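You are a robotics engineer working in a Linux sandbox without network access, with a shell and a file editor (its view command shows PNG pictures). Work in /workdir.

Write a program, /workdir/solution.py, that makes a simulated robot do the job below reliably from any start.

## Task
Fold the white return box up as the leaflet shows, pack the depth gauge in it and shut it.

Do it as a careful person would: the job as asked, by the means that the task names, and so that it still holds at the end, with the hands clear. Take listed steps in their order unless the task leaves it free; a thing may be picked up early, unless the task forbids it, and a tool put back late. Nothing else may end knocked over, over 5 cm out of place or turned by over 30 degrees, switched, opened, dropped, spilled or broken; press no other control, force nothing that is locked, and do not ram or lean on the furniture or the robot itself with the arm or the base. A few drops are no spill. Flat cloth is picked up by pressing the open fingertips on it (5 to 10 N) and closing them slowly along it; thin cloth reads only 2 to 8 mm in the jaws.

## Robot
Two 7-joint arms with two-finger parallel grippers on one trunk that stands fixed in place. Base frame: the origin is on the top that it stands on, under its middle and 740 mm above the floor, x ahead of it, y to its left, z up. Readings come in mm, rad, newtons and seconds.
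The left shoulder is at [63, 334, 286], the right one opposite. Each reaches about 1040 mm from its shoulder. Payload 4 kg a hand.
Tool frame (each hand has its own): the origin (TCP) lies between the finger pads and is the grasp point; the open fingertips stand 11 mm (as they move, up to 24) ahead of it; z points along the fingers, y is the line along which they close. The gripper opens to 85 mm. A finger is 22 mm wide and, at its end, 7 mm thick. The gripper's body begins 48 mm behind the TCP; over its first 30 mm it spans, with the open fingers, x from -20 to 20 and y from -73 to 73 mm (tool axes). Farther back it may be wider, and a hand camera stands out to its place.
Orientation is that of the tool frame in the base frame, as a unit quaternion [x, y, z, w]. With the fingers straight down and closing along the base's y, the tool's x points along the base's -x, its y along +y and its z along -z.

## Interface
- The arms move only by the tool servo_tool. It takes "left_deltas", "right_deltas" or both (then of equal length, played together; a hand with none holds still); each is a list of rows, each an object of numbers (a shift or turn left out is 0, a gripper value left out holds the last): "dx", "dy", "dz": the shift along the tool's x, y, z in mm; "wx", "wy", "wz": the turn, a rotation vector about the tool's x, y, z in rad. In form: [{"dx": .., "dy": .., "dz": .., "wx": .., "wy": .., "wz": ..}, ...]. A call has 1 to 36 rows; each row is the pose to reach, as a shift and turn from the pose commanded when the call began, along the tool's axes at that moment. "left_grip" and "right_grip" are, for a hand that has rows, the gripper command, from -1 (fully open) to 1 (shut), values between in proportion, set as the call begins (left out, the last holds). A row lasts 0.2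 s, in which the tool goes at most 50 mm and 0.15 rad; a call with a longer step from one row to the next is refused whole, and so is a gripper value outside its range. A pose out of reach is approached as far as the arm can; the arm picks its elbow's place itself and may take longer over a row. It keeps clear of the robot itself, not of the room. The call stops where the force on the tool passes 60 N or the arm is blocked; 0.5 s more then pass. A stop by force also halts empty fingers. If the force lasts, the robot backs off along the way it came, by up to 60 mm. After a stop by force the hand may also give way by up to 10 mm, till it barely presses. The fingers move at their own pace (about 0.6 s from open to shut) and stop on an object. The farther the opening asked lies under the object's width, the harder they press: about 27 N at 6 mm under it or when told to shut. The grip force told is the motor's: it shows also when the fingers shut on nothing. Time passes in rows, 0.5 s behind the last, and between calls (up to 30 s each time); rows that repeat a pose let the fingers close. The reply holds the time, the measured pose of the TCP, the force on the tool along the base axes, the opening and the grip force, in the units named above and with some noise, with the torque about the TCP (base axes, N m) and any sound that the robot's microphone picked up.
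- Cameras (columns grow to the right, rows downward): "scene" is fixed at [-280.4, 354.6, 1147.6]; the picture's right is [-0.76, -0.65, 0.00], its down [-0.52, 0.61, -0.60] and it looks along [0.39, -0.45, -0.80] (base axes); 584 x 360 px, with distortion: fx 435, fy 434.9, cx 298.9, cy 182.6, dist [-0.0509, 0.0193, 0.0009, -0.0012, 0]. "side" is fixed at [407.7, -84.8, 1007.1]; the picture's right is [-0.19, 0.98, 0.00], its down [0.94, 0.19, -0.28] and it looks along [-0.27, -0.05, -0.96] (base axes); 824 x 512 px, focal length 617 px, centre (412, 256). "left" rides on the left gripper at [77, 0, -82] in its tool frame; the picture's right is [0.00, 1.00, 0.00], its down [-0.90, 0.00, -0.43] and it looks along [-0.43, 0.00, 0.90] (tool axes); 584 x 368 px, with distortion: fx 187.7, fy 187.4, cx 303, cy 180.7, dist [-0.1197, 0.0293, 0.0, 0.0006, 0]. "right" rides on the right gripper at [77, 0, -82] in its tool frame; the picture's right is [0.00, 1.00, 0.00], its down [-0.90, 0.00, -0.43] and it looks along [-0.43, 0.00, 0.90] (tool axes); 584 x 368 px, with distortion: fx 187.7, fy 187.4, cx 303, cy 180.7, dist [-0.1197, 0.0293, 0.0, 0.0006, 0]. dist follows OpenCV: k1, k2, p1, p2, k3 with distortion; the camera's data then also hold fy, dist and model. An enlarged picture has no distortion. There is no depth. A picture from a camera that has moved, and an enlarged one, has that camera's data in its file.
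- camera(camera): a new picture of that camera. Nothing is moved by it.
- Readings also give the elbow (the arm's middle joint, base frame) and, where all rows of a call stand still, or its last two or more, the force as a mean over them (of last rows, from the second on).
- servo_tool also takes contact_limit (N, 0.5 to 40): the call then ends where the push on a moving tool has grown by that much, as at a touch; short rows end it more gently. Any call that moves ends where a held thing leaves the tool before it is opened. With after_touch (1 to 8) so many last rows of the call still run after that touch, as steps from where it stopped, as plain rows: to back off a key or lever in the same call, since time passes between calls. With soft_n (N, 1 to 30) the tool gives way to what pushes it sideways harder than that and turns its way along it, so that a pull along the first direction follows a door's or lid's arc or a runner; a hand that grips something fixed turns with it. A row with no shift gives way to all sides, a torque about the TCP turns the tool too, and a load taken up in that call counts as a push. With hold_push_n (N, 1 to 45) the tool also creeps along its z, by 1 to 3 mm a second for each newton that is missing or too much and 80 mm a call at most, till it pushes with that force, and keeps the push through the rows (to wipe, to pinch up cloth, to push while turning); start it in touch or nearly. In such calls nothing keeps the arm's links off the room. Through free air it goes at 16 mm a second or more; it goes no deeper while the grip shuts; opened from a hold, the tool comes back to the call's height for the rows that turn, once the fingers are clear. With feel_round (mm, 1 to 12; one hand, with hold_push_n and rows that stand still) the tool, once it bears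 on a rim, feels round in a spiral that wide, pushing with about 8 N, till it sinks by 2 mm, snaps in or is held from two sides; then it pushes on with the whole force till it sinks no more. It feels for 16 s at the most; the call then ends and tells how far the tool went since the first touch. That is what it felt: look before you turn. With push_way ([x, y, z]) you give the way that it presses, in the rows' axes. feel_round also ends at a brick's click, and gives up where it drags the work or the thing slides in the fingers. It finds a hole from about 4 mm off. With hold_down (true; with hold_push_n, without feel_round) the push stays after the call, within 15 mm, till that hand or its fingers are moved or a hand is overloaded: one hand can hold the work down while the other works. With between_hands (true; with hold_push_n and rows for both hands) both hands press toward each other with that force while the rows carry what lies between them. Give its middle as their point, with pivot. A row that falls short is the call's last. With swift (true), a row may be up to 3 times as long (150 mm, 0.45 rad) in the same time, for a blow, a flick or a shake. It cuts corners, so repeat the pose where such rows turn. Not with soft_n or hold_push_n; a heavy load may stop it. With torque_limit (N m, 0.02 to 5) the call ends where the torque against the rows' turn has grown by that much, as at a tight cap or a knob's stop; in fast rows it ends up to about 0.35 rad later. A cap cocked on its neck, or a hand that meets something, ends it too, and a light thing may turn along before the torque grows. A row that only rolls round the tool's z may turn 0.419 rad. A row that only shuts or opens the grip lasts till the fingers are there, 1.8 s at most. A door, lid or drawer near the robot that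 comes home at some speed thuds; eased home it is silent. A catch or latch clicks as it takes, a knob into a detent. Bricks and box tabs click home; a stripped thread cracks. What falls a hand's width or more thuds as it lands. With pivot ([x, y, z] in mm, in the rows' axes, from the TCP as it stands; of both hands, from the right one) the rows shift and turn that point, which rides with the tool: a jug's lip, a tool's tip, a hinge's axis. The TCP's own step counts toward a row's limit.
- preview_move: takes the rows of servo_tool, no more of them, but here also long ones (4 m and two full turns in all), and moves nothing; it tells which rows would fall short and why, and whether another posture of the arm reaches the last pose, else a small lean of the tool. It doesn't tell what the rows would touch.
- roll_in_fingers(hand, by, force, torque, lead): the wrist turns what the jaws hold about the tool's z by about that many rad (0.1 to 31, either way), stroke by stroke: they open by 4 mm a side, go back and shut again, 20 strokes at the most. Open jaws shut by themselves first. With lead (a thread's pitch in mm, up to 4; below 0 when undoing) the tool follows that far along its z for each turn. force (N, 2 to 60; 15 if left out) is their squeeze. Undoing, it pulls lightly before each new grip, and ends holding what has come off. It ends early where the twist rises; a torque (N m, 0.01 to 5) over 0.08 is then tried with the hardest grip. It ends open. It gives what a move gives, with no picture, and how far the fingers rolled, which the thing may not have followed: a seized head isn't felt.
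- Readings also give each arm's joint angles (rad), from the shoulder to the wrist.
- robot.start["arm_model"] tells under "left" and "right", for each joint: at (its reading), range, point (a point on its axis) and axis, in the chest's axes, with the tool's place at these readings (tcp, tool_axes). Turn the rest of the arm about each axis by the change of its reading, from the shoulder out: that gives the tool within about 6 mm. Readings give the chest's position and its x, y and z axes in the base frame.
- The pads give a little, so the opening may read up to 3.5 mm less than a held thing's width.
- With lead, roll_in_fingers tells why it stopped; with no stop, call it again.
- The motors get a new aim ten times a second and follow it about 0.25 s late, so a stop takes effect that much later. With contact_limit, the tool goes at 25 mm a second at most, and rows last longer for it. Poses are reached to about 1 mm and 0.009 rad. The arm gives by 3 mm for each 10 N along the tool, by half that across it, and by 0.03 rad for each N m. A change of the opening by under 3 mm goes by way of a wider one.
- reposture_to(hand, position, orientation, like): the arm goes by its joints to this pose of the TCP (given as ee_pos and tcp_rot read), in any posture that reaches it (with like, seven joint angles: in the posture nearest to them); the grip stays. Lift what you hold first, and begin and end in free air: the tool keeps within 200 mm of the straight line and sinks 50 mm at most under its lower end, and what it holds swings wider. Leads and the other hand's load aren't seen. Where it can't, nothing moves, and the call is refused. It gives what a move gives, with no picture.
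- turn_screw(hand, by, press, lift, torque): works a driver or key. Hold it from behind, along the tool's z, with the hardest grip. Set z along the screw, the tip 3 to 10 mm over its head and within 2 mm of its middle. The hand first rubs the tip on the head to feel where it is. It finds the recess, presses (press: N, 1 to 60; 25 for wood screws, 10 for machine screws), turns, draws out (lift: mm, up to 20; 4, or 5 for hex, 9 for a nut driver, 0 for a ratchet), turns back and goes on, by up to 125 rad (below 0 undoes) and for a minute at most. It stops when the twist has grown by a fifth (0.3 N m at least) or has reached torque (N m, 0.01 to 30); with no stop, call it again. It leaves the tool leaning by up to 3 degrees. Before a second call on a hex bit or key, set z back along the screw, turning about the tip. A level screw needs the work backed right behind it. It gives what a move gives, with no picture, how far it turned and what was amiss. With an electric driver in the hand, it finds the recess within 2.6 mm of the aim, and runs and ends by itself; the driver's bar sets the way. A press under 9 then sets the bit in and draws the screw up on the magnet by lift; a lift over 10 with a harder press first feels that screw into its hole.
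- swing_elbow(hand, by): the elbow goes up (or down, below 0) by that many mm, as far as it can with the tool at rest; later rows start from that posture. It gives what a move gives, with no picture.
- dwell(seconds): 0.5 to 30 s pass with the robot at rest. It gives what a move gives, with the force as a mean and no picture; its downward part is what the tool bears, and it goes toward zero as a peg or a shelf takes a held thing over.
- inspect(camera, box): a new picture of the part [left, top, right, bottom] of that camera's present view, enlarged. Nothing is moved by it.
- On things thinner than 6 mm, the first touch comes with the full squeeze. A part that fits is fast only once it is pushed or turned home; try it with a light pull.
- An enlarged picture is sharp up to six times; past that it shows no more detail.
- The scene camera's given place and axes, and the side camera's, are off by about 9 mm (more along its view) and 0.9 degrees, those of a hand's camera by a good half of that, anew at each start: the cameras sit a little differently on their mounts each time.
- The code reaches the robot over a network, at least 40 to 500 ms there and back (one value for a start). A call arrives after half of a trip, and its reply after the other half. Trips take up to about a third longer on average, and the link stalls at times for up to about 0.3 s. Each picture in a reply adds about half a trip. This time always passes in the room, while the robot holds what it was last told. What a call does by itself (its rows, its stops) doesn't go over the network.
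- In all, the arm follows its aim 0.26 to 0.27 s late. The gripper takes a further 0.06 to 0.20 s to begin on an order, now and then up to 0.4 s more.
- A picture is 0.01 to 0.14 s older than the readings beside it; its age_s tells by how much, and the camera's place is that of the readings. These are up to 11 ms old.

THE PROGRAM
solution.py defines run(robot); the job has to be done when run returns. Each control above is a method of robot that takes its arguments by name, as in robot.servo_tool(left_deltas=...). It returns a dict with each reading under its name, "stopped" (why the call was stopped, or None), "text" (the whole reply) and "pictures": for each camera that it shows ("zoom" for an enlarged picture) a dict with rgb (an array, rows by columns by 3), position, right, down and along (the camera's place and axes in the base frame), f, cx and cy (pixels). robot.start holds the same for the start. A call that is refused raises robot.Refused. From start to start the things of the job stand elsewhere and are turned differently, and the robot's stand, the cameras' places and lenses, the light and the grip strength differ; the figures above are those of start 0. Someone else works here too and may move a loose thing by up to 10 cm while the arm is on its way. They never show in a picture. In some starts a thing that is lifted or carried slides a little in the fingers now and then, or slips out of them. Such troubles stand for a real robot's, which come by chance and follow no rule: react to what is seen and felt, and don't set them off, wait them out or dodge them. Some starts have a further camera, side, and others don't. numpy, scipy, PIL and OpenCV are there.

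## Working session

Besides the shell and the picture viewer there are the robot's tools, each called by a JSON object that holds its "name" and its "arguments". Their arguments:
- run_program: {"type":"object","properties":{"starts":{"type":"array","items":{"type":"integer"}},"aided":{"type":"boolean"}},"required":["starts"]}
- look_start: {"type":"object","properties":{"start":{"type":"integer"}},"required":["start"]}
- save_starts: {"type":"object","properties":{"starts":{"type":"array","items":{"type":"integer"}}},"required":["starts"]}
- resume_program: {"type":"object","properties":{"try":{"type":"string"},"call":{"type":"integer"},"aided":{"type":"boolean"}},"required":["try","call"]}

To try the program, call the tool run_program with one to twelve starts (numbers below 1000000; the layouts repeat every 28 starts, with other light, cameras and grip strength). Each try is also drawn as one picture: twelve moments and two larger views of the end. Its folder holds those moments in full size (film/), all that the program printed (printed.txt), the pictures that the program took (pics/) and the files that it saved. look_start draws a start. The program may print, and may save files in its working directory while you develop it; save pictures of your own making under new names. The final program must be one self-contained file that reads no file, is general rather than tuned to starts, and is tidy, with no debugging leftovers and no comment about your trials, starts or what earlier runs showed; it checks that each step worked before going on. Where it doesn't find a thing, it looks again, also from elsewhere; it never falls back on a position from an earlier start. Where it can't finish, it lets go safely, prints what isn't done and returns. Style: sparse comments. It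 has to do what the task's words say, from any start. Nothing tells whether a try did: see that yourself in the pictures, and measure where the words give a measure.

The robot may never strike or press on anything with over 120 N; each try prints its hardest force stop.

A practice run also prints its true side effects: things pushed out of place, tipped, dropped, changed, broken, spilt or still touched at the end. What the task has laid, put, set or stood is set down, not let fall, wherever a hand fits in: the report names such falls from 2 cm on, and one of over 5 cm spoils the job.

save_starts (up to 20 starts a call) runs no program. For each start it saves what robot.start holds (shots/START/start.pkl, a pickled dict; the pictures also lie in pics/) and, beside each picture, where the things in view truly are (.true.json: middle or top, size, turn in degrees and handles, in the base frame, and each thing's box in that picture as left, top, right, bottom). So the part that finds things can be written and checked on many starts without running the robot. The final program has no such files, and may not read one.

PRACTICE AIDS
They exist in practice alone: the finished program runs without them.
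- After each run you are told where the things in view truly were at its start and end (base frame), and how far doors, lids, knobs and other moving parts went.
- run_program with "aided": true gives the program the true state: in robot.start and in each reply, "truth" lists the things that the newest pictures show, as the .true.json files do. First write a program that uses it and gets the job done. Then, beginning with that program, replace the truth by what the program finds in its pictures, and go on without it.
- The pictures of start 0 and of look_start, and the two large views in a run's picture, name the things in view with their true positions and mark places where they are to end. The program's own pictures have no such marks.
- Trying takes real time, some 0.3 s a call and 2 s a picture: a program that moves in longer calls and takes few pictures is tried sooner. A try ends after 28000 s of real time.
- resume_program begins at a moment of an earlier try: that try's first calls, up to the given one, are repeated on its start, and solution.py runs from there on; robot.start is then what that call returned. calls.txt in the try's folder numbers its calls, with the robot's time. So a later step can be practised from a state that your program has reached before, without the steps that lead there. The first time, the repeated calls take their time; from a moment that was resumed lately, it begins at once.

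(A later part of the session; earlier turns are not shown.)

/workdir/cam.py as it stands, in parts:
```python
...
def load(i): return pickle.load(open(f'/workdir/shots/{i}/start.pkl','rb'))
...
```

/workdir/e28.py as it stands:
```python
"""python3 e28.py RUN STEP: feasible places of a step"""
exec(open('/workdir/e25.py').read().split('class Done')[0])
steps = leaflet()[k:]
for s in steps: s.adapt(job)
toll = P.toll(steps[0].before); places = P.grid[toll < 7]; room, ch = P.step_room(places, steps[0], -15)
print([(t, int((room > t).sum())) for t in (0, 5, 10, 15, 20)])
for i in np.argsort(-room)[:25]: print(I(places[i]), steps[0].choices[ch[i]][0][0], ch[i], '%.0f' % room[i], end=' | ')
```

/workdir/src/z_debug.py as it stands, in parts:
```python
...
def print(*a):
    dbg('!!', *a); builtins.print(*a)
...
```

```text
truly, at the start (base frame, mm): white return box middle [253.0, -36.0, 2.0], turned 101.0 degrees; depth gauge middle [195.0, 183.0, 10.0], turned 16.0 degrees; white return box inside top [251.0, -36.0, 3.0], turned 101.0 degrees; white return box left front ear middle [353.0, -119.0, 2.0], turned to -0.0 degrees (shut 90.0, open 0.0); white return box inner wall middle [377.0, -11.0, 2.0], turned to -0.0 degrees (shut 90.0, open 0.0); white return box wall top middle [355.0, -15.0, 2.0], turned to -0.0 degrees (shut 90.0, open 0.0); white return box front wall middle [332.0, -20.0, 2.0], turned to -0.0 degrees (shut 90.0, open 0.0); white return box left side middle [273.0, -135.0, 2.0], turned to 0.0 degrees (shut 90.0, open 0.0); white return box left back ear middle [194.0, -151.0, 2.0], turned to 0.0 degrees (shut 90.0, open 0.0); white return box right front ear middle [314.0, 79.0, 2.0], turned to -0.0 degrees (shut 90.0, open 0.0); white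 return box back wall middle [173.0, -52.0, 2.0], turned to -0.0 degrees (shut 90.0, open 0.0); white return box right side middle [233.0, 63.0, 2.0], turned to 0.0 degrees (shut 90.0, open 0.0); white return box left lid wing middle [114.0, -157.0, 2.0], turned to 0.0 degrees (shut 90.0, open 0.0); white return box right back ear middle [154.0, 47.0, 2.0], turned to 0.0 degrees (shut 90.0, open 0.0); white return box lid middle [99.0, -67.0, 2.0], turned to -0.0 degrees (shut 90.0, open 0.0)
truly, at the end (base frame, mm): white return box middle [256.0, 38.0, 2.0], turned -21.0 degrees; depth gauge middle [260.0, 35.0, 13.0], turned -21.0 degrees; white return box inside top [256.0, 39.0, 3.0], turned -21.0 degrees; white return box lid middle [257.0, 42.0, 37.0], turned to 92.8 degrees (shut 90.0, open 0.0); white return box wall top middle [235.0, -17.0, 41.0], turned to 84.5 degrees (shut 90.0, open 0.0); white return box inner wall middle [236.0, -13.0, 22.0], turned to 94.4 degrees (shut 90.0, open 0.0); white return box back wall middle [278.0, 95.0, 21.0], turned to 90.5 degrees (shut 90.0, open 0.0); white return box lid flap middle [237.0, -10.0, 19.0], turned to 87.5 degrees (shut 90.0, open 0.0); white return box front wall middle [234.0, -20.0, 21.0], turned to 89.2 degrees (shut 90.0, open 0.0); white return box left lid wing middle [184.0, 68.0, 23.0], turned to 87.1 degrees (shut 90.0, open 0.0); white return box right lid wing middle [329.0, 13.0, 23.0], turned to 87.1 degrees (shut 90.0, open 0.0); white return box left side middle [179.0, 67.0, 21.0], turned to 89.4 degrees (shut 90.0, open 0.0); white return box left back ear middle [221.0, 113.0, 21.0], turned to 89.9 degrees (shut 90.0, open 0.0); white return box right side middle [332.0, 9.0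, 21.0], turned to 89.6 degrees (shut 90.0, open 0.0); white return box right back ear middle [332.0, 71.0, 21.0], turned to 89.9 degrees (shut 90.0, open 0.0); white return box left front ear middle [181.0, 4.0, 21.0], turned to 89.5 degrees (shut 90.0, open 0.0)
truly, parts that move: white return box left front ear turns from 90 (shut) to 0 (open) degrees: -0 at the start, -74.4 to 151.3 on the way, 89.5 at the end; white return box inner wall turns from 90 (shut) to 0 (open) degrees: -0 at the start, -0 to 109.2 on the way, 94.4 at the end; white return box wall top turns from 90 (shut) to 0 (open) degrees: -0 at the start, -0 to 140.1 on the way, 84.5 at the end; white return box front wall turns from 90 (shut) to 0 (open) degrees: -0 at the start, -0.1 to 90.7 on the way, 89.2 at the end; white return box left side turns from 90 (shut) to 0 (open) degrees: 0 at the start, 0 to 159.6 on the way, 89.4 at the end; white return box left back ear turns from 90 (shut) to 0 (open) degrees: 0 at the start, -74.4 to 151.9 on the way, 89.9 at the end; white return box right front ear turns from 90 (shut) to 0 (open) degrees: -0 at the start, -74.3 to 146.8 on the way, 89.5 at the end; white return box back wall turns from 90 (shut) to 0 (open) degrees: -0 at the start, -0.3 to 90.7 on the way, 90.5 at the end
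The box is folded, packed and shut.

start 145: the program ran to its end; ended at 958 s after 503 calls; force stops 0; side effects: none; picture: runs/082_start145/film.png
truly, at the start (base frame, mm): white return box middle [144.0, -106.0, 2.0], turned 93.0 degrees; depth gauge middle [183.0, 172.0, 10.0], turned 33.0 degrees; white return box inside top [142.0, -106.0, 3.0], turned 93.0 degrees; white return box inner wall middle [270.0, -99.0, 2.0], turned to 0.0 degrees (shut 90.0, open 0.0); white return box right front ear middle [221.0, 0.0, 2.0], turned to -0.0 degrees (shut 90.0, open 0.0); white return box wall top middle [248.0, -100.0, 2.0], turned to -0.0 degrees (shut 90.0, open 0.0); white return box front wall middle [225.0, -101.0, 2.0], turned to -0.0 degrees (shut 90.0, open 0.0); white return box right side middle [138.0, -4.0, 2.0], turned to 0.0 degrees (shut 90.0, open 0.0); white return box left front ear middle [232.0, -202.0, 2.0], turned to -0.0 degrees (shut 90.0, open 0.0)
truly, at the end (base frame, mm): white return box middle [358.0, 203.0, 2.0], turned -150.0 degrees; depth gauge middle [361.0, 209.0, 13.0], turned 30.0 degrees; white return box inside top [359.0, 202.0, 3.0], turned -150.0 degrees; white return box lid middle [361.0, 200.0, 39.0], turned to 90.8 degrees (shut 90.0, open 0.0); white return box wall top middle [329.0, 254.0, 41.0], turned to 84.1 degrees (shut 90.0, open 0.0); white return box lid flap middle [333.0, 248.0, 22.0], turned to 89.5 degrees (shut 90.0, open 0.0); white return box back wall middle [389.0, 150.0, 21.0], turned to 90.6 degrees (shut 90.0, open 0.0); white return box inner wall middle [331.0, 251.0, 22.0], turned to 94.8 degrees (shut 90.0, open 0.0); white return box front wall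 middle [328.0, 257.0, 21.0], turned to 89.2 degrees (shut 90.0, open 0.0); white return box left lid wing middle [427.0, 240.0, 25.0], turned to 87.0 degrees (shut 90.0, open 0.0); white return box right back ear middle [336.0, 123.0, 21.0], turned to 90.0 degrees (shut 90.0, open 0.0); white return box right side middle [287.0, 163.0, 21.0], turned to 89.0 degrees (shut 90.0, open 0.0); white return box left back ear middle [439.0, 183.0, 21.0], turned to 90.0 degrees (shut 90.0, open 0.0); white return box left side middle [429.0, 244.0, 21.0], turned to 89.0 degrees (shut 90.0, open 0.0); white return box right front ear middle [279.0, 225.0, 21.0], turned to 89.5 degrees (shut 90.0, open 0.0); white return box left front ear middle [379.0, 283.0, 21.0], turned to 89.5 degrees (shut 90.0, open 0.0)
truly, parts that move: white return box inner wall turns from 90 (shut) to 0 (open) degrees: 0 at the start, 0 to 111.6 on the way, 94.8 at the end; white return box right front ear turns from 90 (shut) to 0 (open) degrees: -0 at the start, -41.3 to 149.5 on the way, 89.5 at the end; white return box wall top turns from 90 (shut) to 0 (open) degrees: -0 at the start, -0 to 140.2 on the way, 84.1 at the end; white return box front wall turns from 90 (shut) to 0 (open) degrees: -0 at the start, -0.1 to 90.7 on the way, 89.2 at the end; white return box right side turns from 90 (shut) to 0 (open) degrees: 0 at the start, 0 to 150.4 on the way, 89 at the end; white return box left front ear turns from 90 (shut) to 0 (open) degrees: -0 at the start, -70.3 to 149 on the way, 89.5 at the end; white return box left side turns from 90 (shut) to 0 (open) degrees: 0 at the start, 0 to 158.5 on the way, 89 at the end; white return box left back ear turns from 90 (shut) to 0 (open) degrees: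 0 at the start, -70.2 to 148.6 on the way, 90 at the end
depth gauge: the gauge has slid in the fingers and touches the table
depth gauge: stopped in row 9 (left hand): the held thing left the tool; the commanded pose is now the measured one
The box is folded, packed and shut.

start 147: the program ran to its end; ended at 1018 s after 484 calls; force stops 0; side effects: none; picture: runs/082_start147/film.png
truly, at the start (base frame, mm): white return box middle [190.0, -243.0, 2.0], turned -68.0 degrees; depth gauge middle [268.0, -431.0, 10.0], turned -139.0 degrees; white return box inside top [192.0, -243.0, 3.0], turned -68.0 degrees; leaflet middle [365.0, 59.0, 133.0], turned -42.0 degrees; white return box lid flap middle [403.0, -159.0, 2.0], turned to 0.0 degrees (shut 90.0, open 0.0); white return box left lid wing middle [305.0, -100.0, 2.0], turned to 0.0 degrees (shut 90.0, open 0.0); white return box lid middle [336.0, -186.0, 2.0], turned to -0.0 degrees (shut 90.0, open 0.0); white return box right lid wing middle [372.0, -269.0, 2.0], turned to 0.0 degrees (shut 90.0, open 0.0); white return box back wall middle [266.0, -213.0, 2.0], turned to -0.0 degrees (shut 90.0, open 0.0); white return box left back ear middle [228.0, -120.0, 2.0], turned to 0.0 degrees (shut 90.0, open 0.0); white return box right back ear middle [302.0, -308.0, 2.0], turned to 0.0 degrees (shut 90.0, open 0.0); white return box right side middle [227.0, -337.0, 2.0], turned to 0.0 degrees (shut 90.0, open 0.0); white return box left side middle [153.0, -149.0, 2.0], turned to 0.0 degrees (shut 90.0, open 0.0); white return box right front ear middle [151.0, -368.0, 2.0], turned to -0.0 degrees (shut 90.0, open 0.0)
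truly, at the end (base frame, mm): white return box middle [408.0, -260.0, 2.0], turned 70.0 degrees; depth gauge middle [407.0, -266.0, 13.0], turned -110.0 degrees; white return box inside top [407.0, -260.0, 3.0], turned 70.0 degrees; white return box lid middle [404.0, -259.0, 41.0], turned to 89.4 degrees (shut 90.0, open 0.0); white return box wall top middle [463.0, -281.0, 41.0], turned to 83.8 degrees (shut 90.0, open 0.0); white return box lid flap middle [457.0, -278.0, 25.0], turned to 90.8 degrees (shut 90.0, open 0.0); white return box back wall middle [351.0, -239.0, 21.0], turned to 90.6 degrees (shut 90.0, open 0.0); white return box right lid wing middle [433.0, -187.0, 26.0], turned to 86.8 degrees (shut 90.0, open 0.0); white return box inner wall middle [460.0, -279.0, 22.0], turned to 95.1 degrees (shut 90.0, open 0.0); white return box left lid wing middle [379.0, -332.0, 26.0], turned to 86.8 degrees (shut 90.0, open 0.0); white return box front wall middle [466.0, -282.0, 21.0], turned to 89.2 degrees (shut 90.0, open 0.0); white return box right back ear middle [374.0, -184.0, 21.0], turned to 90.0 degrees (shut 90.0, open 0.0); white return box left back ear middle [333.0, -296.0, 21.0], turned to 90.0 degrees (shut 90.0, open 0.0); white return box right side middle [437.0, -183.0, 21.0], turned to 88.8 degrees (shut 90.0, open 0.0); white return box left side middle [380.0, -337.0, 21.0], turned to 88.8 degrees (shut 90.0, open 0.0); white return box left front ear middle [443.0, -335.0, 21.0], turned to 89.5 degrees (shut 90.0, open 0.0)
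truly, parts that move: white return box lid flap turns from 90 (shut) to 0 (open) degrees: 0 at the start, 0 to 128.4 on the way, 90.8 at the end; white return box left lid wing turns from 90 (shut) to 0 (open) degrees: 0 at the start, 0 to 113.1 on the way, 86.8 at the end; white return box lid turns from 90 (shut) to 0 (open) degrees: -0 at the start, -0.8 to 89.4 on the way, 89.4 at the end; white return box right lid wing turns from 90 (shut) to 0 (open) degrees: 0 at the start, 0 to 114.3 on the way, 86.8 at the end; white return box back wall turns from 90 (shut) to 0 (open) degrees: -0 at the start, -0.2 to 90.7 on the way, 90.6 at the end; white return box left back ear turns from 90 (shut) to 0 (open) degrees: 0 at the start, -37.2 to 146 on the way, 90 at the end; white return box right back ear turns from 90 (shut) to 0 (open) degrees: 0 at the start, -39.5 to 143.8 on the way, 90 at the end; white return box right side turns from 90 (shut) to 0 (open) degrees: 0 at the start, -0.1 to 149.8 on the way, 88.8 at the end
The box is folded, packed and shut.

start 148: the program ran to its end; ended at 1306 s after 508 calls; force stops 0; side effects: none; picture: runs/082_start148/film.png
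truly, at the start (base frame, mm): white return box middle [192.0, 88.0, 2.0], turned -13.0 degrees; depth gauge middle [314.0, -98.0, 10.0], turned -61.0 degrees; white return box inside top [193.0, 90.0, 3.0], turned -13.0 degrees; leaflet middle [519.0, 96.0, 133.0], turned -94.0 degrees; white return box right lid wing middle [317.0, 224.0, 2.0], turned to 0.0 degrees (shut 90.0, open 0.0); white return box right front ear middle [273.0, -14.0, 2.0], turned to -0.0 degrees (shut 90.0, open 0.0); white return box lid flap middle [243.0, 312.0, 2.0], turned to 0.0 degrees (shut 90.0, open 0.0); white return box right side middle [291.0, 66.0, 2.0], turned to 0.0 degrees (shut 90.0, open 0.0); white return box right back ear middle [308.0, 145.0, 2.0], turned to 0.0 degrees (shut 90.0, open 0.0); white return box lid middle [227.0, 242.0, 2.0], turned to -0.0 degrees (shut 90.0, open 0.0); white return box back wall middle [210.0, 168.0, 2.0], turned to -0.0 degrees (shut 90.0, open 0.0); white return box wall top middle [169.0, -13.0, 2.0], turned to -0.0 degrees (shut 90.0, open 0.0); white return box inner wall middle [165.0, -35.0, 2.0], turned to 0.0 degrees (shut 90.0, open 0.0); white return box front wall middle [174.0, 9.0, 2.0], turned to -0.0 degrees (shut 90.0, open 0.0); white return box left lid wing middle [139.0, 264.0, 2.0], turned to 0.0 degrees (shut 90.0, open 0.0); white return box left back ear middle [112.0, 189.0, 2.0], turned to 0.0 degrees (shut 90.0, open 0.0)
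truly, at the end (base frame, mm): white return box middle [356.0, -242.0, 2.0], turned -90.0 degrees; depth gauge middle [353.0, -241.0, 13.0], turned -90.0 degrees; white return box inside top [358.0, -242.0, 3.0], turned -90.0 degrees; white return box lid middle [361.0, -242.0, 38.0], turned to 91.9 degrees (shut 90.0, open 0.0); white return box wall top middle [297.0, -242.0, 41.0], turned to 82.6 degrees (shut 90.0, open 0.0); white return box back wall middle [417.0, -242.0, 21.0], turned to 90.6 degrees (shut 90.0, open 0.0); white return box inner wall middle [301.0, -242.0, 22.0], turned to 96.3 degrees (shut 90.0, open 0.0); white return box lid flap middle [305.0, -242.0, 20.0], turned to 88.4 degrees (shut 90.0, open 0.0); white return box front wall middle [294.0, -242.0, 21.0], turned to 89.3 degrees (shut 90.0, open 0.0); white return box right lid wing middle [359.0, -320.0, 24.0], turned to 87.0 degrees (shut 90.0, open 0.0); white return box left lid wing middle [358.0, -164.0, 24.0], turned to 87.0 degrees (shut 90.0, open 0.0); white return box right back ear middle [415.0, -301.0, 21.0], turned to 90.0 degrees (shut 90.0, open 0.0); white return box left back ear middle [414.0, -182.0, 21.0], turned to 90.0 degrees (shut 90.0, open 0.0); white return box right side middle [356.0, -324.0, 21.0], turned to 89.3 degrees (shut 90.0, open 0.0); white return box left side middle [356.0, -160.0, 21.0], turned to 89.2 degrees (shut 90.0, open 0.0); white return box right front ear middle [298.0, -300.0, 21.0], turned to 89.5 degrees (shut 90.0, open 0.0)
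truly, parts that move: white return box right lid wing turns from 90 (shut) to 0 (open) degrees: 0 at the start, 0 to 105.3 on the way, 87 at the end; white return box right front ear turns from 90 (shut) to 0 (open) degrees: -0 at the start, -64.1 to 154.3 on the way, 89.5 at the end; white return box lid flap turns from 90 (shut) to 0 (open) degrees: 0 at the start, 0 to 122.7 on the way, 88.4 at the end; white return box right side turns from 90 (shut) to 0 (open) degrees: 0 at the start, -0.1 to 157 on the way, 89.3 at the end; white return box right back ear turns from 90 (shut) to 0 (open) degrees: 0 at the start, -64.1 to 150.5 on the way, 90 at the end; white return box lid turns from 90 (shut) to 0 (open) degrees: -0 at the start, -0.3 to 91.9 on the way, 91.9 at the end; white return box back wall turns from 90 (shut) to 0 (open) degrees: -0 at the start, -0.2 to 90.7 on the way, 90.6 at the end; white return box wall top turns from 90 (shut) to 0 (open) degrees: -0 at the start, -0 to 136.4 on the way, 82.6 at the end
The box is folded, packed and shut.

start 149: the program ran to its end; ended at 1070 s after 496 calls; force stops 0; side effects: none; picture: runs/082_start149/film.png
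truly, at the start (base frame, mm): white return box middle [170.0, -157.0, 2.0], turned 54.0 degrees; depth gauge middle [199.0, 141.0, 10.0], turned -130.0 degrees; white return box inside top [169.0, -156.0, 3.0], turned 54.0 degrees; white return box right front ear middle [296.0, -124.0, 2.0], turned to -0.0 degrees (shut 90.0, open 0.0); white return box right side middle [229.0, -75.0, 2.0], turned to 0.0 degrees (shut 90.0, open 0.0); white return box right back ear middle [164.0, -28.0, 2.0], turned to 0.0 degrees (shut 90.0, open 0.0); white return box front wall middle [236.0, -205.0, 2.0], turned to -0.0 degrees (shut 90.0, open 0.0); white return box wall top middle [254.0, -218.0, 2.0], turned to -0.0 degrees (shut 90.0, open 0.0); white return box inner wall middle [273.0, -231.0, 2.0], turned to 0.0 degrees (shut 90.0, open 0.0); white return box right lid wing middle [94.0, 10.0, 2.0], turned to 0.0 degrees (shut 90.0, open 0.0); white return box back wall middle [104.0, -110.0, 2.0], turned to -0.0 degrees (shut 90.0, open 0.0); white return box lid middle [42.0, -65.0, 2.0], turned to -0.0 degrees (shut 90.0, open 0.0)
truly, at the end (base frame, mm): white return box middle [257.0, 37.0, 2.0], turned -21.0 degrees; depth gauge middle [254.0, 37.0, 13.0], turned -22.0 degrees; white return box inside top [257.0, 39.0, 3.0], turned -21.0 degrees; white return box lid middle [259.0, 42.0, 37.0], turned to 92.7 degrees (shut 90.0, open 0.0); white return box wall top middle [236.0, -17.0, 41.0], turned to 84.4 degrees (shut 90.0, open 0.0); white return box back wall middle [279.0, 95.0, 21.0], turned to 90.6 degrees (shut 90.0, open 0.0); white return box inner wall middle [237.0, -14.0, 22.0], turned to 94.5 degrees (shut 90.0, open 0.0); white return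 box lid flap middle [239.0, -11.0, 19.0], turned to 87.6 degrees (shut 90.0, open 0.0); white return box front wall middle [235.0, -20.0, 21.0], turned to 89.2 degrees (shut 90.0, open 0.0); white return box right lid wing middle [331.0, 13.0, 23.0], turned to 87.1 degrees (shut 90.0, open 0.0); white return box left lid wing middle [185.0, 68.0, 23.0], turned to 87.1 degrees (shut 90.0, open 0.0); white return box right back ear middle [333.0, 71.0, 21.0], turned to 90.0 degrees (shut 90.0, open 0.0); white return box right side middle [333.0, 8.0, 21.0], turned to 89.7 degrees (shut 90.0, open 0.0); white return box left back ear middle [222.0, 113.0, 21.0], turned to 90.0 degrees (shut 90.0, open 0.0); white return box left side middle [181.0, 67.0, 21.0], turned to 89.4 degrees (shut 90.0, open 0.0); white return box left front ear middle [182.0, 3.0, 21.0], turned to 89.5 degrees (shut 90.0, open 0.0)
truly, parts that move: white return box right front ear turns from 90 (shut) to 0 (open) degrees: -0 at the start, -70.9 to 148.1 on the way, 89.5 at the end; white return box right side turns from 90 (shut) to 0 (open) degrees: 0 at the start, -0.1 to 158.7 on the way, 89.7 at the end; white return box right back ear turns from 90 (shut) to 0 (open) degrees: 0 at the start, -70.8 to 153.5 on the way, 90 at the end; white return box front wall turns from 90 (shut) to 0 (open) degrees: -0 at the start, -0.1 to 90.7 on the way, 89.2 at the end; white return box wall top turns from 90 (shut) to 0 (open) degrees: -0 at the start, -0 to 138.3 on the way, 84.4 at the end; white return box inner wall turns from 90 (shut) to 0 (open) degrees: 0 at the start, 0 to 108.5 on the way, 94.5 at the end; white return box right lid wing turns from 90 (shut) to 0 (open) degrees: 0 at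 the start, 0 to 116.4 on the way, 87.1 at the end; white return box back wall turns from 90 (shut) to 0 (open) degrees: -0 at the start, -0.2 to 90.7 on the way, 90.6 at the end
The box is folded, packed and shut.

start 150: the program ran to its end; ended at 1106 s after 436 calls; force stops 0; side effects: none; picture: runs/082_start150/film.png
truly, at the start (base frame, mm): white return box middle [283.0, -125.0, 2.0], turned 61.0 degrees; depth gauge middle [203.0, 146.0, 10.0], turned -55.0 degrees; white return box inside top [282.0, -124.0, 3.0], turned 61.0 degrees; white return box inner wall middle [394.0, -186.0, 2.0], turned to -0.0 degrees (shut 90.0, open 0.0); white return box left front ear middle [307.0, -253.0, 2.0], turned to -0.0 degrees (shut 90.0, open 0.0); white return box wall top middle [375.0, -176.0, 2.0], turned to -0.0 degrees (shut 90.0, open 0.0); white return box front wall middle [355.0, -165.0, 2.0], turned to -0.0 degrees (shut 90.0, open 0.0); white return box right front ear middle [404.0, -77.0, 2.0], turned to -0.0 degrees (shut 90.0, open 0.0); white return box left side middle [235.0, -214.0, 2.0], turned to 0.0 degrees (shut 90.0, open 0.0); white return box right side middle [332.0, -37.0, 2.0], turned to 0.0 degrees (shut 90.0, open 0.0); white return box right back ear middle [262.0, 2.0, 2.0], turned to 0.0 degrees (shut 90.0, open 0.0); white return box left back ear middle [164.0, -175.0, 2.0], turned to 0.0 degrees (shut 90.0, open 0.0); white return box back wall middle [212.0, -86.0, 2.0], turned to -0.0 degrees (shut 90.0, open 0.0)
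truly, at the end (base frame, mm): white return box middle [297.0, -13.0, 2.0], turned -169.0 degrees; depth gauge middle [302.0, -9.0, 13.0], turned -168.0 degrees; white return box inside top [297.0, -15.0, 3.0], turned -169.0 degrees; white return box lid middle [298.0, -17.0, 39.0], turned to 90.6 degrees (shut 90.0, open 0.0); white return box wall top middle [285.0, 44.0, 41.0], turned to 82.4 degrees (shut 90.0, open 0.0); white return box lid flap middle [287.0, 38.0, 23.0], turned to 89.8 degrees (shut 90.0, open 0.0); white return box back wall middle [309.0, -73.0, 21.0], turned to 90.6 degrees (shut 90.0, open 0.0); white return box inner wall middle [286.0, 41.0, 22.0], turned to 96.4 degrees (shut 90.0, open 0.0); white return box right lid wing middle [221.0, -31.0, 25.0], turned to 86.9 degrees (shut 90.0, open 0.0); white return box front wall middle [285.0, 48.0, 21.0], turned to 89.3 degrees (shut 90.0, open 0.0); white return box left lid wing middle [374.0, 0.0, 25.0], turned to 86.9 degrees (shut 90.0, open 0.0); white return box right back ear middle [250.0, -82.0, 21.0], turned to 90.0 degrees (shut 90.0, open 0.0); white return box left back ear middle [367.0, -58.0, 21.0], turned to 90.0 degrees (shut 90.0, open 0.0); white return box right side middle [217.0, -29.0, 21.0], turned to 89.0 degrees (shut 90.0, open 0.0); white return box left side middle [377.0, 3.0, 21.0], turned to 89.0 degrees (shut 90.0, open 0.0); white return box right front ear middle [229.0, 33.0, 21.0], turned to 89.5 degrees (shut 90.0, open 0.0)
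truly, parts that move: white return box inner wall turns from 90 (shut) to 0 (open) degrees: -0 at the start, -0 to 109 on the way, 96.4 at the end; white return box left front ear turns from 90 (shut) to 0 (open) degrees: -0 at the start, -73.2 to 147.2 on the way, 89.5 at the end; white return box wall top turns from 90 (shut) to 0 (open) degrees: -0 at the start, -0 to 139.9 on the way, 82.4 at the end; white return box front wall turns from 90 (shut) to 0 (open) degrees: -0 at the start, -0.1 to 90.8 on the way, 89.3 at the end; white return box right front ear turns from 90 (shut) to 0 (open) degrees: -0 at the start, -66.2 to 150.4 on the way, 89.5 at the end; white return box left side turns from 90 (shut) to 0 (open) degrees: 0 at the start, 0 to 159.2 on the way, 89 at the end; white return box right side turns from 90 (shut) to 0 (open) degrees: 0 at the start, 0 to 157.5 on the way, 89 at the end; white return box right back ear turns from 90 (shut) to 0 (open) degrees: 0 at the start, -66.1 to 149.8 on the way, 90 at the end
The box is folded, packed and shut.

start 151: the program ran to its end; ended at 1059 s after 537 calls; force stops 0; side effects: none; picture: runs/082_start151/film.png
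truly, at the start (base frame, mm): white return box middle [240.0, -339.0, 2.0], turned -57.0 degrees; depth gauge middle [477.0, -412.0, 10.0], turned 79.0 degrees; white return box inside top [242.0, -338.0, 3.0], turned -57.0 degrees; leaflet middle [531.0, -110.0, 133.0], turned -44.0 degrees; white return box left lid wing middle [323.0, -174.0, 2.0], turned to 0.0 degrees (shut 90.0, open 0.0); white return box right back ear middle [363.0, -378.0, 2.0], turned to 0.0 degrees (shut 90.0, open 0.0); white return box lid flap middle [431.0, -212.0, 2.0], turned to 0.0 degrees (shut 90.0, open 0.0); white return box right lid wing middle [424.0, -327.0, 2.0], turned to 0.0 degrees (shut 90.0, open 0.0); white return box right side middle [296.0, -423.0, 2.0], turned to 0.0 degrees (shut 90.0, open 0.0); white return box left back ear middle [252.0, -210.0, 2.0], turned to 0.0 degrees (shut 90.0, open 0.0); white return box lid middle [371.0, -252.0, 2.0], turned to -0.0 degrees (shut 90.0, open 0.0); white return box right front ear middle [227.0, -468.0, 2.0], turned to -0.0 degrees (shut 90.0, open 0.0); white return box back wall middle [308.0, -294.0, 2.0], turned to -0.0 degrees (shut 90.0, open 0.0); white return box left side middle [184.0, -254.0, 2.0], turned to 0.0 degrees (shut 90.0, open 0.0); white return box front wall middle [172.0, -383.0, 2.0], turned to -0.0 degrees (shut 90.0, open 0.0); white return box wall top middle [153.0, -396.0, 2.0], turned to -0.0 degrees (shut 90.0, open 0.0)
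truly, at the end (base frame, mm): white return box middle [370.0, -260.0, 2.0], turned 70.0 degrees; depth gauge middle [372.0, -262.0, 13.0], turned 70.0 degrees; white return box inside top [369.0, -259.0, 3.0], turned 70.0 degrees; white return box lid middle [366.0, -258.0, 40.0], turned to 90.2 degrees (shut 90.0, open 0.0); white return box wall top middle [425.0, -280.0, 41.0], turned to 84.7 degrees (shut 90.0, open 0.0); white return box lid flap middle [419.0, -278.0, 24.0], turned to 90.1 degrees (shut 90.0, open 0.0); white return box back wall middle [313.0, -238.0, 21.0], turned to 90.6 degrees (shut 90.0, open 0.0); white return box inner wall middle [422.0, -279.0, 22.0], turned to 94.2 degrees (shut 90.0, open 0.0); white return box right lid wing middle [396.0, -186.0, 25.0], turned to 86.9 degrees (shut 90.0, open 0.0); white return box left lid wing middle [341.0, -332.0, 25.0], turned to 86.9 degrees (shut 90.0, open 0.0); white return box front wall middle [428.0, -281.0, 21.0], turned to 89.2 degrees (shut 90.0, open 0.0); white return box right back ear middle [337.0, -184.0, 21.0], turned to 90.0 degrees (shut 90.0, open 0.0); white return box left back ear middle [295.0, -295.0, 21.0], turned to 90.0 degrees (shut 90.0, open 0.0); white return box right side middle [399.0, -183.0, 21.0], turned to 88.9 degrees (shut 90.0, open 0.0); white return box left side middle [342.0, -336.0, 21.0], turned to 88.9 degrees (shut 90.0, open 0.0); white return box right front ear middle [445.0, -226.0, 21.0], turned to 89.5 degrees (shut 90.0, open 0.0)
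truly, parts that move: white return box left lid wing turns from 90 (shut) to 0 (open) degrees: 0 at the start, 0 to 113.3 on the way, 86.9 at the end; white return box right back ear turns from 90 (shut) to 0 (open) degrees: 0 at the start, -36.4 to 147 on the way, 90 at the end; white return box lid flap turns from 90 (shut) to 0 (open) degrees: 0 at the start, 0 to 129.3 on the way, 90.1 at the end; white return box right lid wing turns from 90 (shut) to 0 (open) degrees: 0 at the start, 0 to 114.6 on the way, 86.9 at the end; white return box right side turns from 90 (shut) to 0 (open) degrees: 0 at the start, -0.1 to 149 on the way, 88.9 at the end; white return box left back ear turns from 90 (shut) to 0 (open) degrees: 0 at the start, -38 to 150 on the way, 90 at the end; white return box lid turns from 90 (shut) to 0 (open) degrees: -0 at the start, -0.4 to 90.2 on the way, 90.2 at the end; white return box right front ear turns from 90 (shut) to 0 (open) degrees: -0 at the start, -36.4 to 150.6 on the way, 89.5 at the end
The box is folded, packed and shut.

start 152: the program ran to its end; ended at 1089 s after 489 calls; force stops 0; side effects: none; picture: runs/082_start152/film.png
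truly, at the start (base frame, mm): white return box middle [175.0, -203.0, 2.0], turned 171.0 degrees; depth gauge middle [207.0, 17.0, 10.0], turned -107.0 degrees; white return box inside top [175.0, -204.0, 3.0], turned 171.0 degrees; white return box left lid wing middle [240.0, -375.0, 2.0], turned to 0.0 degrees (shut 90.0, open 0.0); white return box left front ear middle [288.0, -137.0, 2.0], turned to -0.0 degrees (shut 90.0, open 0.0); white return box lid flap middle [139.0, -429.0, 2.0], turned to 0.0 degrees (shut 90.0, open 0.0); white return box left back ear middle [262.0, -298.0, 2.0], turned to 0.0 degrees (shut 90.0, open 0.0); white return box left side middle [275.0, -219.0, 2.0], turned to 0.0 degrees (shut 90.0, open 0.0); white return box lid middle [150.0, -358.0, 2.0], turned to -0.0 degrees (shut 90.0, open 0.0)
truly, at the end (base frame, mm): white return box middle [258.0, 32.0, 2.0], turned -21.0 degrees; depth gauge middle [260.0, 30.0, 13.0], turned 159.0 degrees; white return box inside top [258.0, 34.0, 3.0], turned -21.0 degrees; white return box lid middle [259.0, 37.0, 38.0], turned to 92.0 degrees (shut 90.0, open 0.0); white return box wall top middle [237.0, -22.0, 41.0], turned to 83.5 degrees (shut 90.0, open 0.0); white return box back wall middle [279.0, 90.0, 21.0], turned to 90.6 degrees (shut 90.0, open 0.0); white return box inner wall middle [238.0, -19.0, 22.0], turned to 95.4 degrees (shut 90.0, open 0.0); white return box lid flap middle [240.0, -16.0, 20.0], turned to 88.4 degrees (shut 90.0, open 0.0); white return box front wall middle [236.0, -25.0, 21.0], turned to 89.3 degrees (shut 90.0, open 0.0); white return box right lid wing middle [331.0, 7.0, 24.0], turned to 87.0 degrees (shut 90.0, open 0.0); white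 return box left lid wing middle [186.0, 63.0, 24.0], turned to 87.0 degrees (shut 90.0, open 0.0); white return box left back ear middle [223.0, 108.0, 21.0], turned to 90.0 degrees (shut 90.0, open 0.0); white return box right side middle [334.0, 3.0, 21.0], turned to 89.3 degrees (shut 90.0, open 0.0); white return box left side middle [181.0, 61.0, 21.0], turned to 89.3 degrees (shut 90.0, open 0.0); white return box right front ear middle [291.0, -43.0, 21.0], turned to 89.5 degrees (shut 90.0, open 0.0); white return box left front ear middle [183.0, -2.0, 21.0], turned to 89.5 degrees (shut 90.0, open 0.0)
truly, parts that move: white return box left lid wing turns from 90 (shut) to 0 (open) degrees: 0 at the start, 0 to 113.1 on the way, 87 at the end; white return box left front ear turns from 90 (shut) to 0 (open) degrees: -0 at the start, -71.9 to 150.5 on the way, 89.5 at the end; white return box lid flap turns from 90 (shut) to 0 (open) degrees: 0 at the start, 0 to 126.9 on the way, 88.4 at the end; white return box left back ear turns from 90 (shut) to 0 (open) degrees: 0 at the start, -71.9 to 150.2 on the way, 90 at the end; white return box left side turns from 90 (shut) to 0 (open) degrees: 0 at the start, 0 to 158.8 on the way, 89.3 at the end; white return box lid turns from 90 (shut) to 0 (open) degrees: -0 at the start, -0.6 to 92 on the way, 92 at the end; white return box front wall turns from 90 (shut) to 0 (open) degrees: -0 at the start, -0 to 90.7 on the way, 89.3 at the end; white return box back wall turns from 90 (shut) to 0 (open) degrees: -0 at the start, -0.2 to 90.7 on the way, 90.6 at the end
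The box is folded, packed and shut.

start 155: the program ran to its end; ended at 1409 s after 621 calls; force stops 0; side effects: none; picture: runs/082_start155/film.png
truly, at the start (base frame, mm): white return box middle [88.0, -169.0, 2.0], turned 177.0 degrees; depth gauge middle [59.0, 173.0, 10.0], turned 70.0 degrees; white return box inside top [88.0, -170.0, 3.0], turned 177.0 degrees; white return box left front ear middle [193.0, -91.0, 2.0], turned to -0.0 degrees (shut 90.0, open 0.0); white return box left side middle [190.0, -173.0, 2.0], turned to 0.0 degrees (shut 90.0, open 0.0)
truly, at the end (base frame, mm): white return box middle [160.0, 63.0, 2.0], turned 171.0 degrees; depth gauge middle [161.0, 71.0, 13.0], turned -10.0 degrees; white return box inside top [160.0, 62.0, 3.0], turned 171.0 degrees; white return box lid middle [160.0, 59.0, 37.0], turned to 92.6 degrees (shut 90.0, open 0.0); white return box wall top middle [170.0, 121.0, 41.0], turned to 87.1 degrees (shut 90.0, open 0.0); white return box back wall middle [150.0, 3.0, 21.0], turned to 90.6 degrees (shut 90.0, open 0.0); white return box inner wall middle [169.0, 117.0, 22.0], turned to 91.9 degrees (shut 90.0, open 0.0); white return box lid flap middle [169.0, 114.0, 19.0], turned to 87.7 degrees (shut 90.0, open 0.0); white return box front wall middle [171.0, 124.0, 21.0], turned to 89.2 degrees (shut 90.0, open 0.0); white return box left lid wing middle [237.0, 48.0, 23.0], turned to 87.1 degrees (shut 90.0, open 0.0); white return box right lid wing middle [83.0, 73.0, 23.0], turned to 87.1 degrees (shut 90.0, open 0.0); white return box left back ear middle [209.0, -4.0, 21.0], turned to 90.0 degrees (shut 90.0, open 0.0); white return box right back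 ear middle [92.0, 16.0, 21.0], turned to 90.0 degrees (shut 90.0, open 0.0); white return box left side middle [241.0, 50.0, 21.0], turned to 89.4 degrees (shut 90.0, open 0.0); white return box right side middle [80.0, 77.0, 21.0], turned to 89.4 degrees (shut 90.0, open 0.0); white return box left front ear middle [227.0, 112.0, 21.0], turned to 89.5 degrees (shut 90.0, open 0.0)
truly, parts that move: white return box left front ear turns from 90 (shut) to 0 (open) degrees: -0 at the start, -34.2 to 151.1 on the way, 89.5 at the end; white return box left side turns from 90 (shut) to 0 (open) degrees: 0 at the start, 0 to 148.5 on the way, 89.4 at the end; white return box left back ear turns from 90 (shut) to 0 (open) degrees: 0 at the start, -34.2 to 151.6 on the way, 90 at the end; white return box left lid wing turns from 90 (shut) to 0 (open) degrees: 0 at the start, 0 to 112.2 on the way, 87.1 at the end; white return box back wall turns from 90 (shut) to 0 (open) degrees: -0 at the start, -0.2 to 90.7 on the way, 90.6 at the end; white return box right side turns from 90 (shut) to 0 (open) degrees: 0 at the start, 0 to 159.4 on the way, 89.4 at the end; white return box front wall turns from 90 (shut) to 0 (open) degrees: -0 at the start, -0 to 90.7 on the way, 89.2 at the end; white return box right back ear turns from 90 (shut) to 0 (open) degrees: 0 at the start, -73.5 to 151.2 on the way, 90 at the end
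depth gauge: stopped in row 6 (right hand): the force on the tool changed by as much as was asked; the commanded pose now lies on the row's line, as far along as the tool got
The box is folded, packed and shut.
```

```bash
cd /workdir; head -22 runs/082_start140/dbg.txt | cut -c1-170; echo; grep -B4 -A8 'changed by' runs/082_start155/dbg.txt | cut -c1-170; python3 - <<'EOF'
import pickle, numpy as np, glob
np.set_printoptions(precision=2, suppress=True, linewidth=200)
for run in ('082_start140', '082_start155', '081_start77', '078_start46', '078_start39'):
    M = pickle.load(open(f'/workdir/runs/{run}/moves.pkl', 'rb')); print(run)
    for k, m in enumerate(M):
        if m.get('stopped') and 'left the tool' not in m['stopped'] and 'set_down' not in m['by']:
            h = 'left' if 'left hand' in m['stopped'] else 'right'
            for j in range(k - 2, k + 2):
                x = M[j]; print(' ', j + 1, '%.1f' % x['time'], x['by'][-2:], np.round(x[h + '_ee_pos']), np.round(x[h + '_contact_force']), x[h + '_moment'], x[h + '_opening'], x[h + '_finger_force'], np.array(x[h + '_joint angles']) if j == k else '')
EOF
```

```text
  gauge 168,64,216 -> 250,250,180
  > 209,-157,32 off -51,-17,42
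   stop row 3 (left hand): the force on the tool passed its limit at 60 N (the readings -1,1,4 -0,-0,0 arrange slide
!! left side: stopped in row 3 (left hand): the force on the tool passed its limit at 60 N (the readings are from after the stop); the commanded pose is now the measured 
  > 284,-117,-4 off 4,3,16
0 LEFT SIDE t214 283,-117,-4 l0 r30
  L10  ls 82
1 RIGHT SIDE t276 288,-117,-4 r5 r28
  L13  rs 81
2 RIGHT EARS t324 285,-116,-3 r5 r18
   stop row 2 (left hand): the arm was blocked (arm near the robot's body) -2,1,4 0,-0,-1 act lower
!! right ears: stopped in row 2 (left hand): the arm was blocked (arm near the robot's body); the commanded pose is now the measured one
  L16  rfe -28 rbe -29
2 RIGHT EARS t344 285,-116,-3 r5 r18
  L19  rfe 80 rbe 80
  gauge 250,247,180 -> 250,-550,90
  > 277,40,10 off 
3 LEFT EARS t478 277,40,10 r4 r16
  L25  lfe 79 lbe 82
4 TOP t529 277,40,10 r5 r28
  L28  top 75
5 FRONT WALL t586 276,42,10 r5 r28

  > 142,157,-81 off 
11 BACK WALL t1107 142,157,-81 r3 r18
  L69  bac 46 lid 21
12 DEPTH GAUGE t1155 142,156,-80 r0 r13
   stop row 6 (right hand): the force on the tool changed by as much as was asked; the  -1,-0,1 1,0,2 carry_gauge pick_gauge
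!! depth gauge: stopped in row 6 (right hand): the force on the tool changed by as much as was asked; the commanded pose now lies on the row's line, as far along as the t
12 DEPTH GAUGE t1186 142,156,-81 r0 r15
  gauge 101,-597,270 -> 138,155,459
  > 138,139,-110 off 
  > 163,58,-190 off 
13 WINGS t1286 163,58,-190 l1 r-10
  L80  bac 89 lid 56 lw 85 rw 85
14 FLAP AND LID t1349 160,62,-189 r5 r-10
  L83  bac 94 lid 91 fla 88
082_start140
  50 115.5 ['slide', 'press'] [128. -24.  13.] [ 1.  3. 17.] [0.11, -0.07, -0.02] 85.6 0.5 
  51 116.8 ['slide', 'press'] [128. -24.  13.] [-0.  3. 17.] [0.13, -0.07, 0.03] 85.6 0.7 
  52 118.8 ['arrange', 'slide'] [145. -14.  14.] [-1.  1.  4.] [0.09, -0.11, 0.08] 85.6 0.1 [ 1.13  0.67 -0.25  2.17  0.43  0.35 -0.62]
  53 120.2 ['arrange', 'slide'] [145. -14.  14.] [-2.  1.  2.] [0.06, -0.09, 0.04] 85.6 0.1 Traceback (most recent call last):
  File "<stdin>", line 9, in <module>
KeyError: 'time'
```

View /workdir/runs/082_start140/film.png

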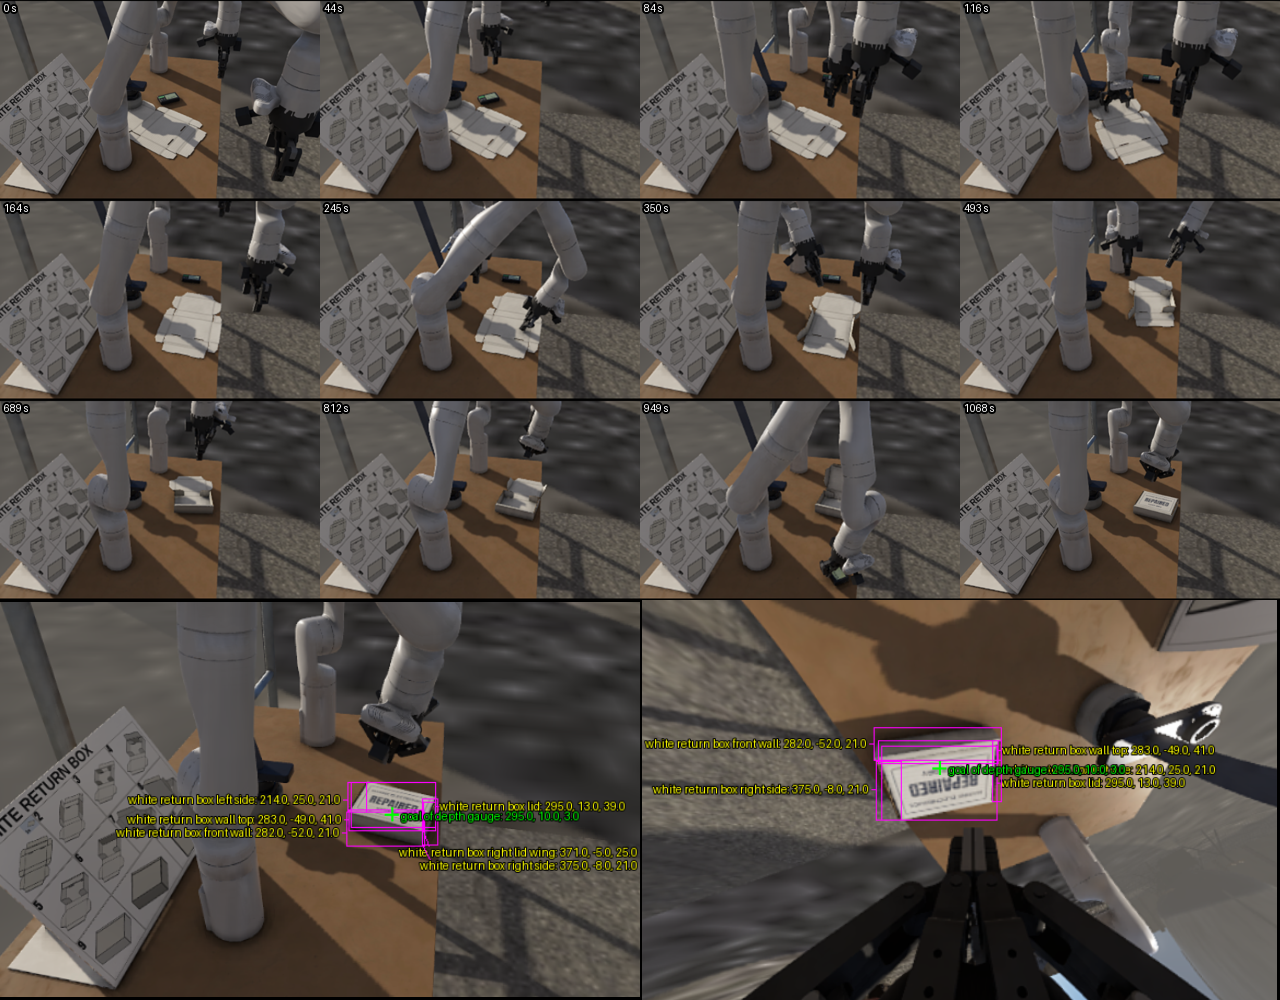

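```bash
cd /workdir; grep -h -E '^1[34] ' runs/07[5-8]_start{15,43}/printed.txt 2>/dev/null; grep -E ' r(-[0-9]+|[0-4])$' runs/08*/dbg.txt | cut -c6-; echo; grep -E '^[0-9]+ ' runs/082_start155/dbg.txt; python3 e28.py 082_start155 13 | cut -c1-600; echo; python3 e28.py 078_start15 13 | cut -c1-600; echo;  python3 - <<'EOF'
import pickle, numpy as np, glob
np.set_printoptions(precision=2, suppress=True, linewidth=200)
for run in ('082_start155', '078_start15', '078_start43'):
    t = pickle.load(open(f'/workdir/runs/{run}/state_13.pkl', 'rb'))['table']; print(t['normals'].ravel(), t['limits'])
for run in ('082_start140', '082_start155', '081_start77', '078_start46', '078_start39'):
    M = [m for m in pickle.load(open(f'/workdir/runs/{run}/moves.pkl', 'rb')) if 'time' in m]; print(run)
    for k, m in enumerate(M):
        if m.get('stopped') and 'left the tool' not in m['stopped'] and 'set_down' not in m['by']:
            h = 'left' if 'left hand' in m['stopped'] else 'right'
            for j in range(k - 1, k + 1):
                x = M[j]; print(' ', j + 1, '%.1f' % x['time'], x['by'][-2:], np.round(x[h + '_ee_pos']), np.round(x[h + '_contact_force']), x[h + '_opening'], np.array(x[h + '_joint angles']))
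EOF
```

```text
13 WINGS t1569 161,60,-550 l1 r-9
14 FLAP AND LID t1634 160,65,-549 r5 r-11
13 WINGS t1359 162,-60,9 r2 r-9
14 FLAP AND LID t1418 160,-65,9 l1 r-13
081_start73/dbg.txt:14 FLAP AND LID t1166 251,36,-21 l1 r3
081_start74/dbg.txt:2 LEFT EARS t250 269,53,82 r5 r4
081_start78/dbg.txt:0 LEFT SIDE t230 194,-82,133 r3 r3
081_start78/dbg.txt:13 WINGS t1427 179,-82,370 r2 r-4
081_start78/dbg.txt:14 FLAP AND LID t1487 175,-87,370 l1 r-4
081_start81/dbg.txt:13 WINGS t1429 242,39,340 l0 r0
081_start81/dbg.txt:14 FLAP AND LID t1479 237,35,339 l1 r-8
081_start82/dbg.txt:13 WINGS t1494 182,-79,10 r2 r-1
081_start82/dbg.txt:14 FLAP AND LID t1558 181,-84,8 l1 r-2
082_start155/dbg.txt:13 WINGS t1286 163,58,-190 l1 r-10
082_start155/dbg.txt:14 FLAP AND LID t1349 160,62,-189 r5 r-10

0 LEFT SIDE t49 89,-168,-183 l2 r12
1 RIGHT SIDE t116 200,-41,-260 l1 r7
2 RIGHT EARS t249 141,-158,-360 l2 r10
3 LEFT EARS t390 143,157,-180 r4 r9
4 TOP t504 78,158,-270 r4 r16
5 FRONT WALL t551 76,156,-269 r4 r14
6 INNER WALL t623 122,137,-281 r7 r18
7 LEFT WING t731 161,1,-200 l0 r7
8 RIGHT WING t850 158,-0,20 r3 r8
9 FLAP t930 79,178,100 l0 r16
10 LID OFF THE TABLE t1029 165,79,-30 l3 r17
11 BACK WALL t1107 142,157,-81 r3 r18
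12 DEPTH GAUGE t1155 142,156,-80 r0 r13
12 DEPTH GAUGE t1186 142,156,-81 r0 r15
13 WINGS t1286 163,58,-190 l1 r-10
14 FLAP AND LID t1349 160,62,-189 r5 r-10
[(0, 0), (5, 0), (10, 0), (15, 0), (20, 0)]
160,60,170 l 1 -10 | 160,-60,10 r 2 -10 | 180,40,330 l 0 -12 | 160,20,330 l 0 -13 | 160,-20,210 r 3 -14 | 160,-80,10 r 2 -14 | 200,300,350 l 0 -15 | 200,320,0 l 0 -15 | 200,320,350 l 0 -15 | 200,340,0 l 0 -15 | 200,360,0 l 0 -15 | 200,420,190 l 0 -15 | 200,440,0 l 0 -15 | 200,440,70 l 0 -15 | 200,260,180 l 0 -15 | 200,260,190 l 0 -15 | 200,260,350 l 0 -15 | 200,280,0 l 0 -15 | 200,280,180 l 0 -15 | 200,280,350 l 0 -15 | 200,300,0 l 0 -15 | 200,300,180 l 0 -15 | 200,200,190 l 0 -15 | 200,200,350 l 0 -15 | 200,220,180 l 0 -15 | 

[(0, 0), (5, 0), (10, 0), (15, 0), (20, 0)]
160,60,170 l 1 -10 | 160,-60,10 r 2 -10 | 180,40,330 l 0 -12 | 160,20,330 l 0 -13 | 160,-20,210 r 3 -14 | 160,-80,10 r 2 -14 | 200,300,0 l 0 -15 | 200,300,180 l 0 -15 | 200,300,350 l 0 -15 | 200,320,0 l 0 -15 | 200,320,350 l 0 -15 | 200,340,0 l 0 -15 | 200,360,0 l 0 -15 | 200,420,190 l 0 -15 | 200,240,190 l 0 -15 | 200,240,350 l 0 -15 | 200,260,180 l 0 -15 | 200,260,190 l 0 -15 | 200,260,350 l 0 -15 | 200,280,0 l 0 -15 | 200,280,180 l 0 -15 | 200,280,350 l 0 -15 | 200,200,100 l 0 -15 | 200,200,180 l 0 -15 | 200,200,190 l 0 -15 | 

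[-0.01 -1.    1.   -0.01  0.01  1.   -1.    0.01] [860. 270. 540. 440.]
[-0.01 -1.    1.   -0.01  0.01  1.   -1.    0.01] [860. 270. 550. 450.]
[-0.01 -1.    1.   -0.01  0.01  1.   -1.    0.01] [850. 270. 580. 450.]
082_start140
  36 116.8 ['slide', 'press'] [128. -24.  13.] [-0.  3. 17.] 85.6 [ 1.23  0.67 -0.2   2.15  0.38  0.35 -0.74]
  37 118.8 ['arrange', 'slide'] [145. -14.  14.] [-1.  1.  4.] 85.6 [ 1.13  0.67 -0.25  2.17  0.43  0.35 -0.62]
  98 339.8 ['prepare', 'press'] [ 230. -107.   28.] [-2.  4. 30.] 0.0 [ 1.89  0.8   0.63  2.19  0.41 -0.09  1.22]
  99 341.6 ['act', 'lower'] [ 230. -107.   29.] [-2.  1.  4.] 0.0 [ 1.89  0.8   0.63  2.19  0.41 -0.09  1.22]
082_start155
  365 1181.3 ['carry_gauge', 'pick_gauge'] [ 152. -602.   52.] [0. 1. 0.] 80.5 [-0.72  0.54  0.7   2.38 -0.83  0.47  0.55]
  366 1183.3 ['carry_gauge', 'pick_gauge'] [ 152. -602.   31.] [1. 0. 2.] 81.0 [-0.81  0.59  0.59  2.39 -0.94  0.39  0.65]
081_start77
  30 91.9 ['slide', 'press'] [261. -29.  14.] [ 0. -1. 18.] 85.7 [ 0.92  0.66 -0.08  2.15  0.15  0.34 -0.05]
  31 94.5 ['arrange', 'slide'] [244.   7.  14.] [1. 1. 4.] 85.7 [ 0.98  0.69 -0.14  2.07  0.27  0.4   0.1 ]
078_start46
  24 82.4 ['slide', 'press'] [214. -98.  13.] [-1. -3. 18.] 85.5 [ 0.89  0.6  -0.11  2.41  0.44  0.14  0.07]
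  25 85.8 ['arrange', 'slide'] [244. -58.  13.] [-1. -1.  2.] 85.5 [ 0.8   0.65 -0.22  2.24  0.42  0.3   0.15]
078_start39
  41 136.1 ['slide', 'press'] [ 346. -547.   13.] [-2.  1. 18.] 85.7 [-0.44  0.67  0.29  2.17 -0.52  0.37  0.27]
  42 138.8 ['arrange', 'slide'] [ 335. -553.   14.] [-1.  1.  4.] 85.7 [-0.47  0.66  0.31  2.18 -0.58  0.38  0.2 ]
  435 1253.3 ['approach', 'travel'] [353.  18. 215.] [-1.  1.  0.] 36.6 [ 1.04  0.38  0.32  1.71 -0.13  1.07  1.66]
  436 1255.6 ['slide', 'lower'] [356.  16. 160.] [ 1. -1.  1.] 36.6 [ 1.01  0.46  0.28  1.79 -0.16  0.91  1.68]
  439 1267.7 ['approach', 'travel'] [356.  17. 215.] [-0. -0. -0.] 36.6 [ 1.02  0.38  0.29  1.71 -0.13  1.07  1.66]
  440 1270.0 ['slide', 'lower'] [357.  14. 145.] [0. 1. 0.] 36.6 [ 0.99  0.48  0.25  1.81 -0.16  0.87  1.68]
```

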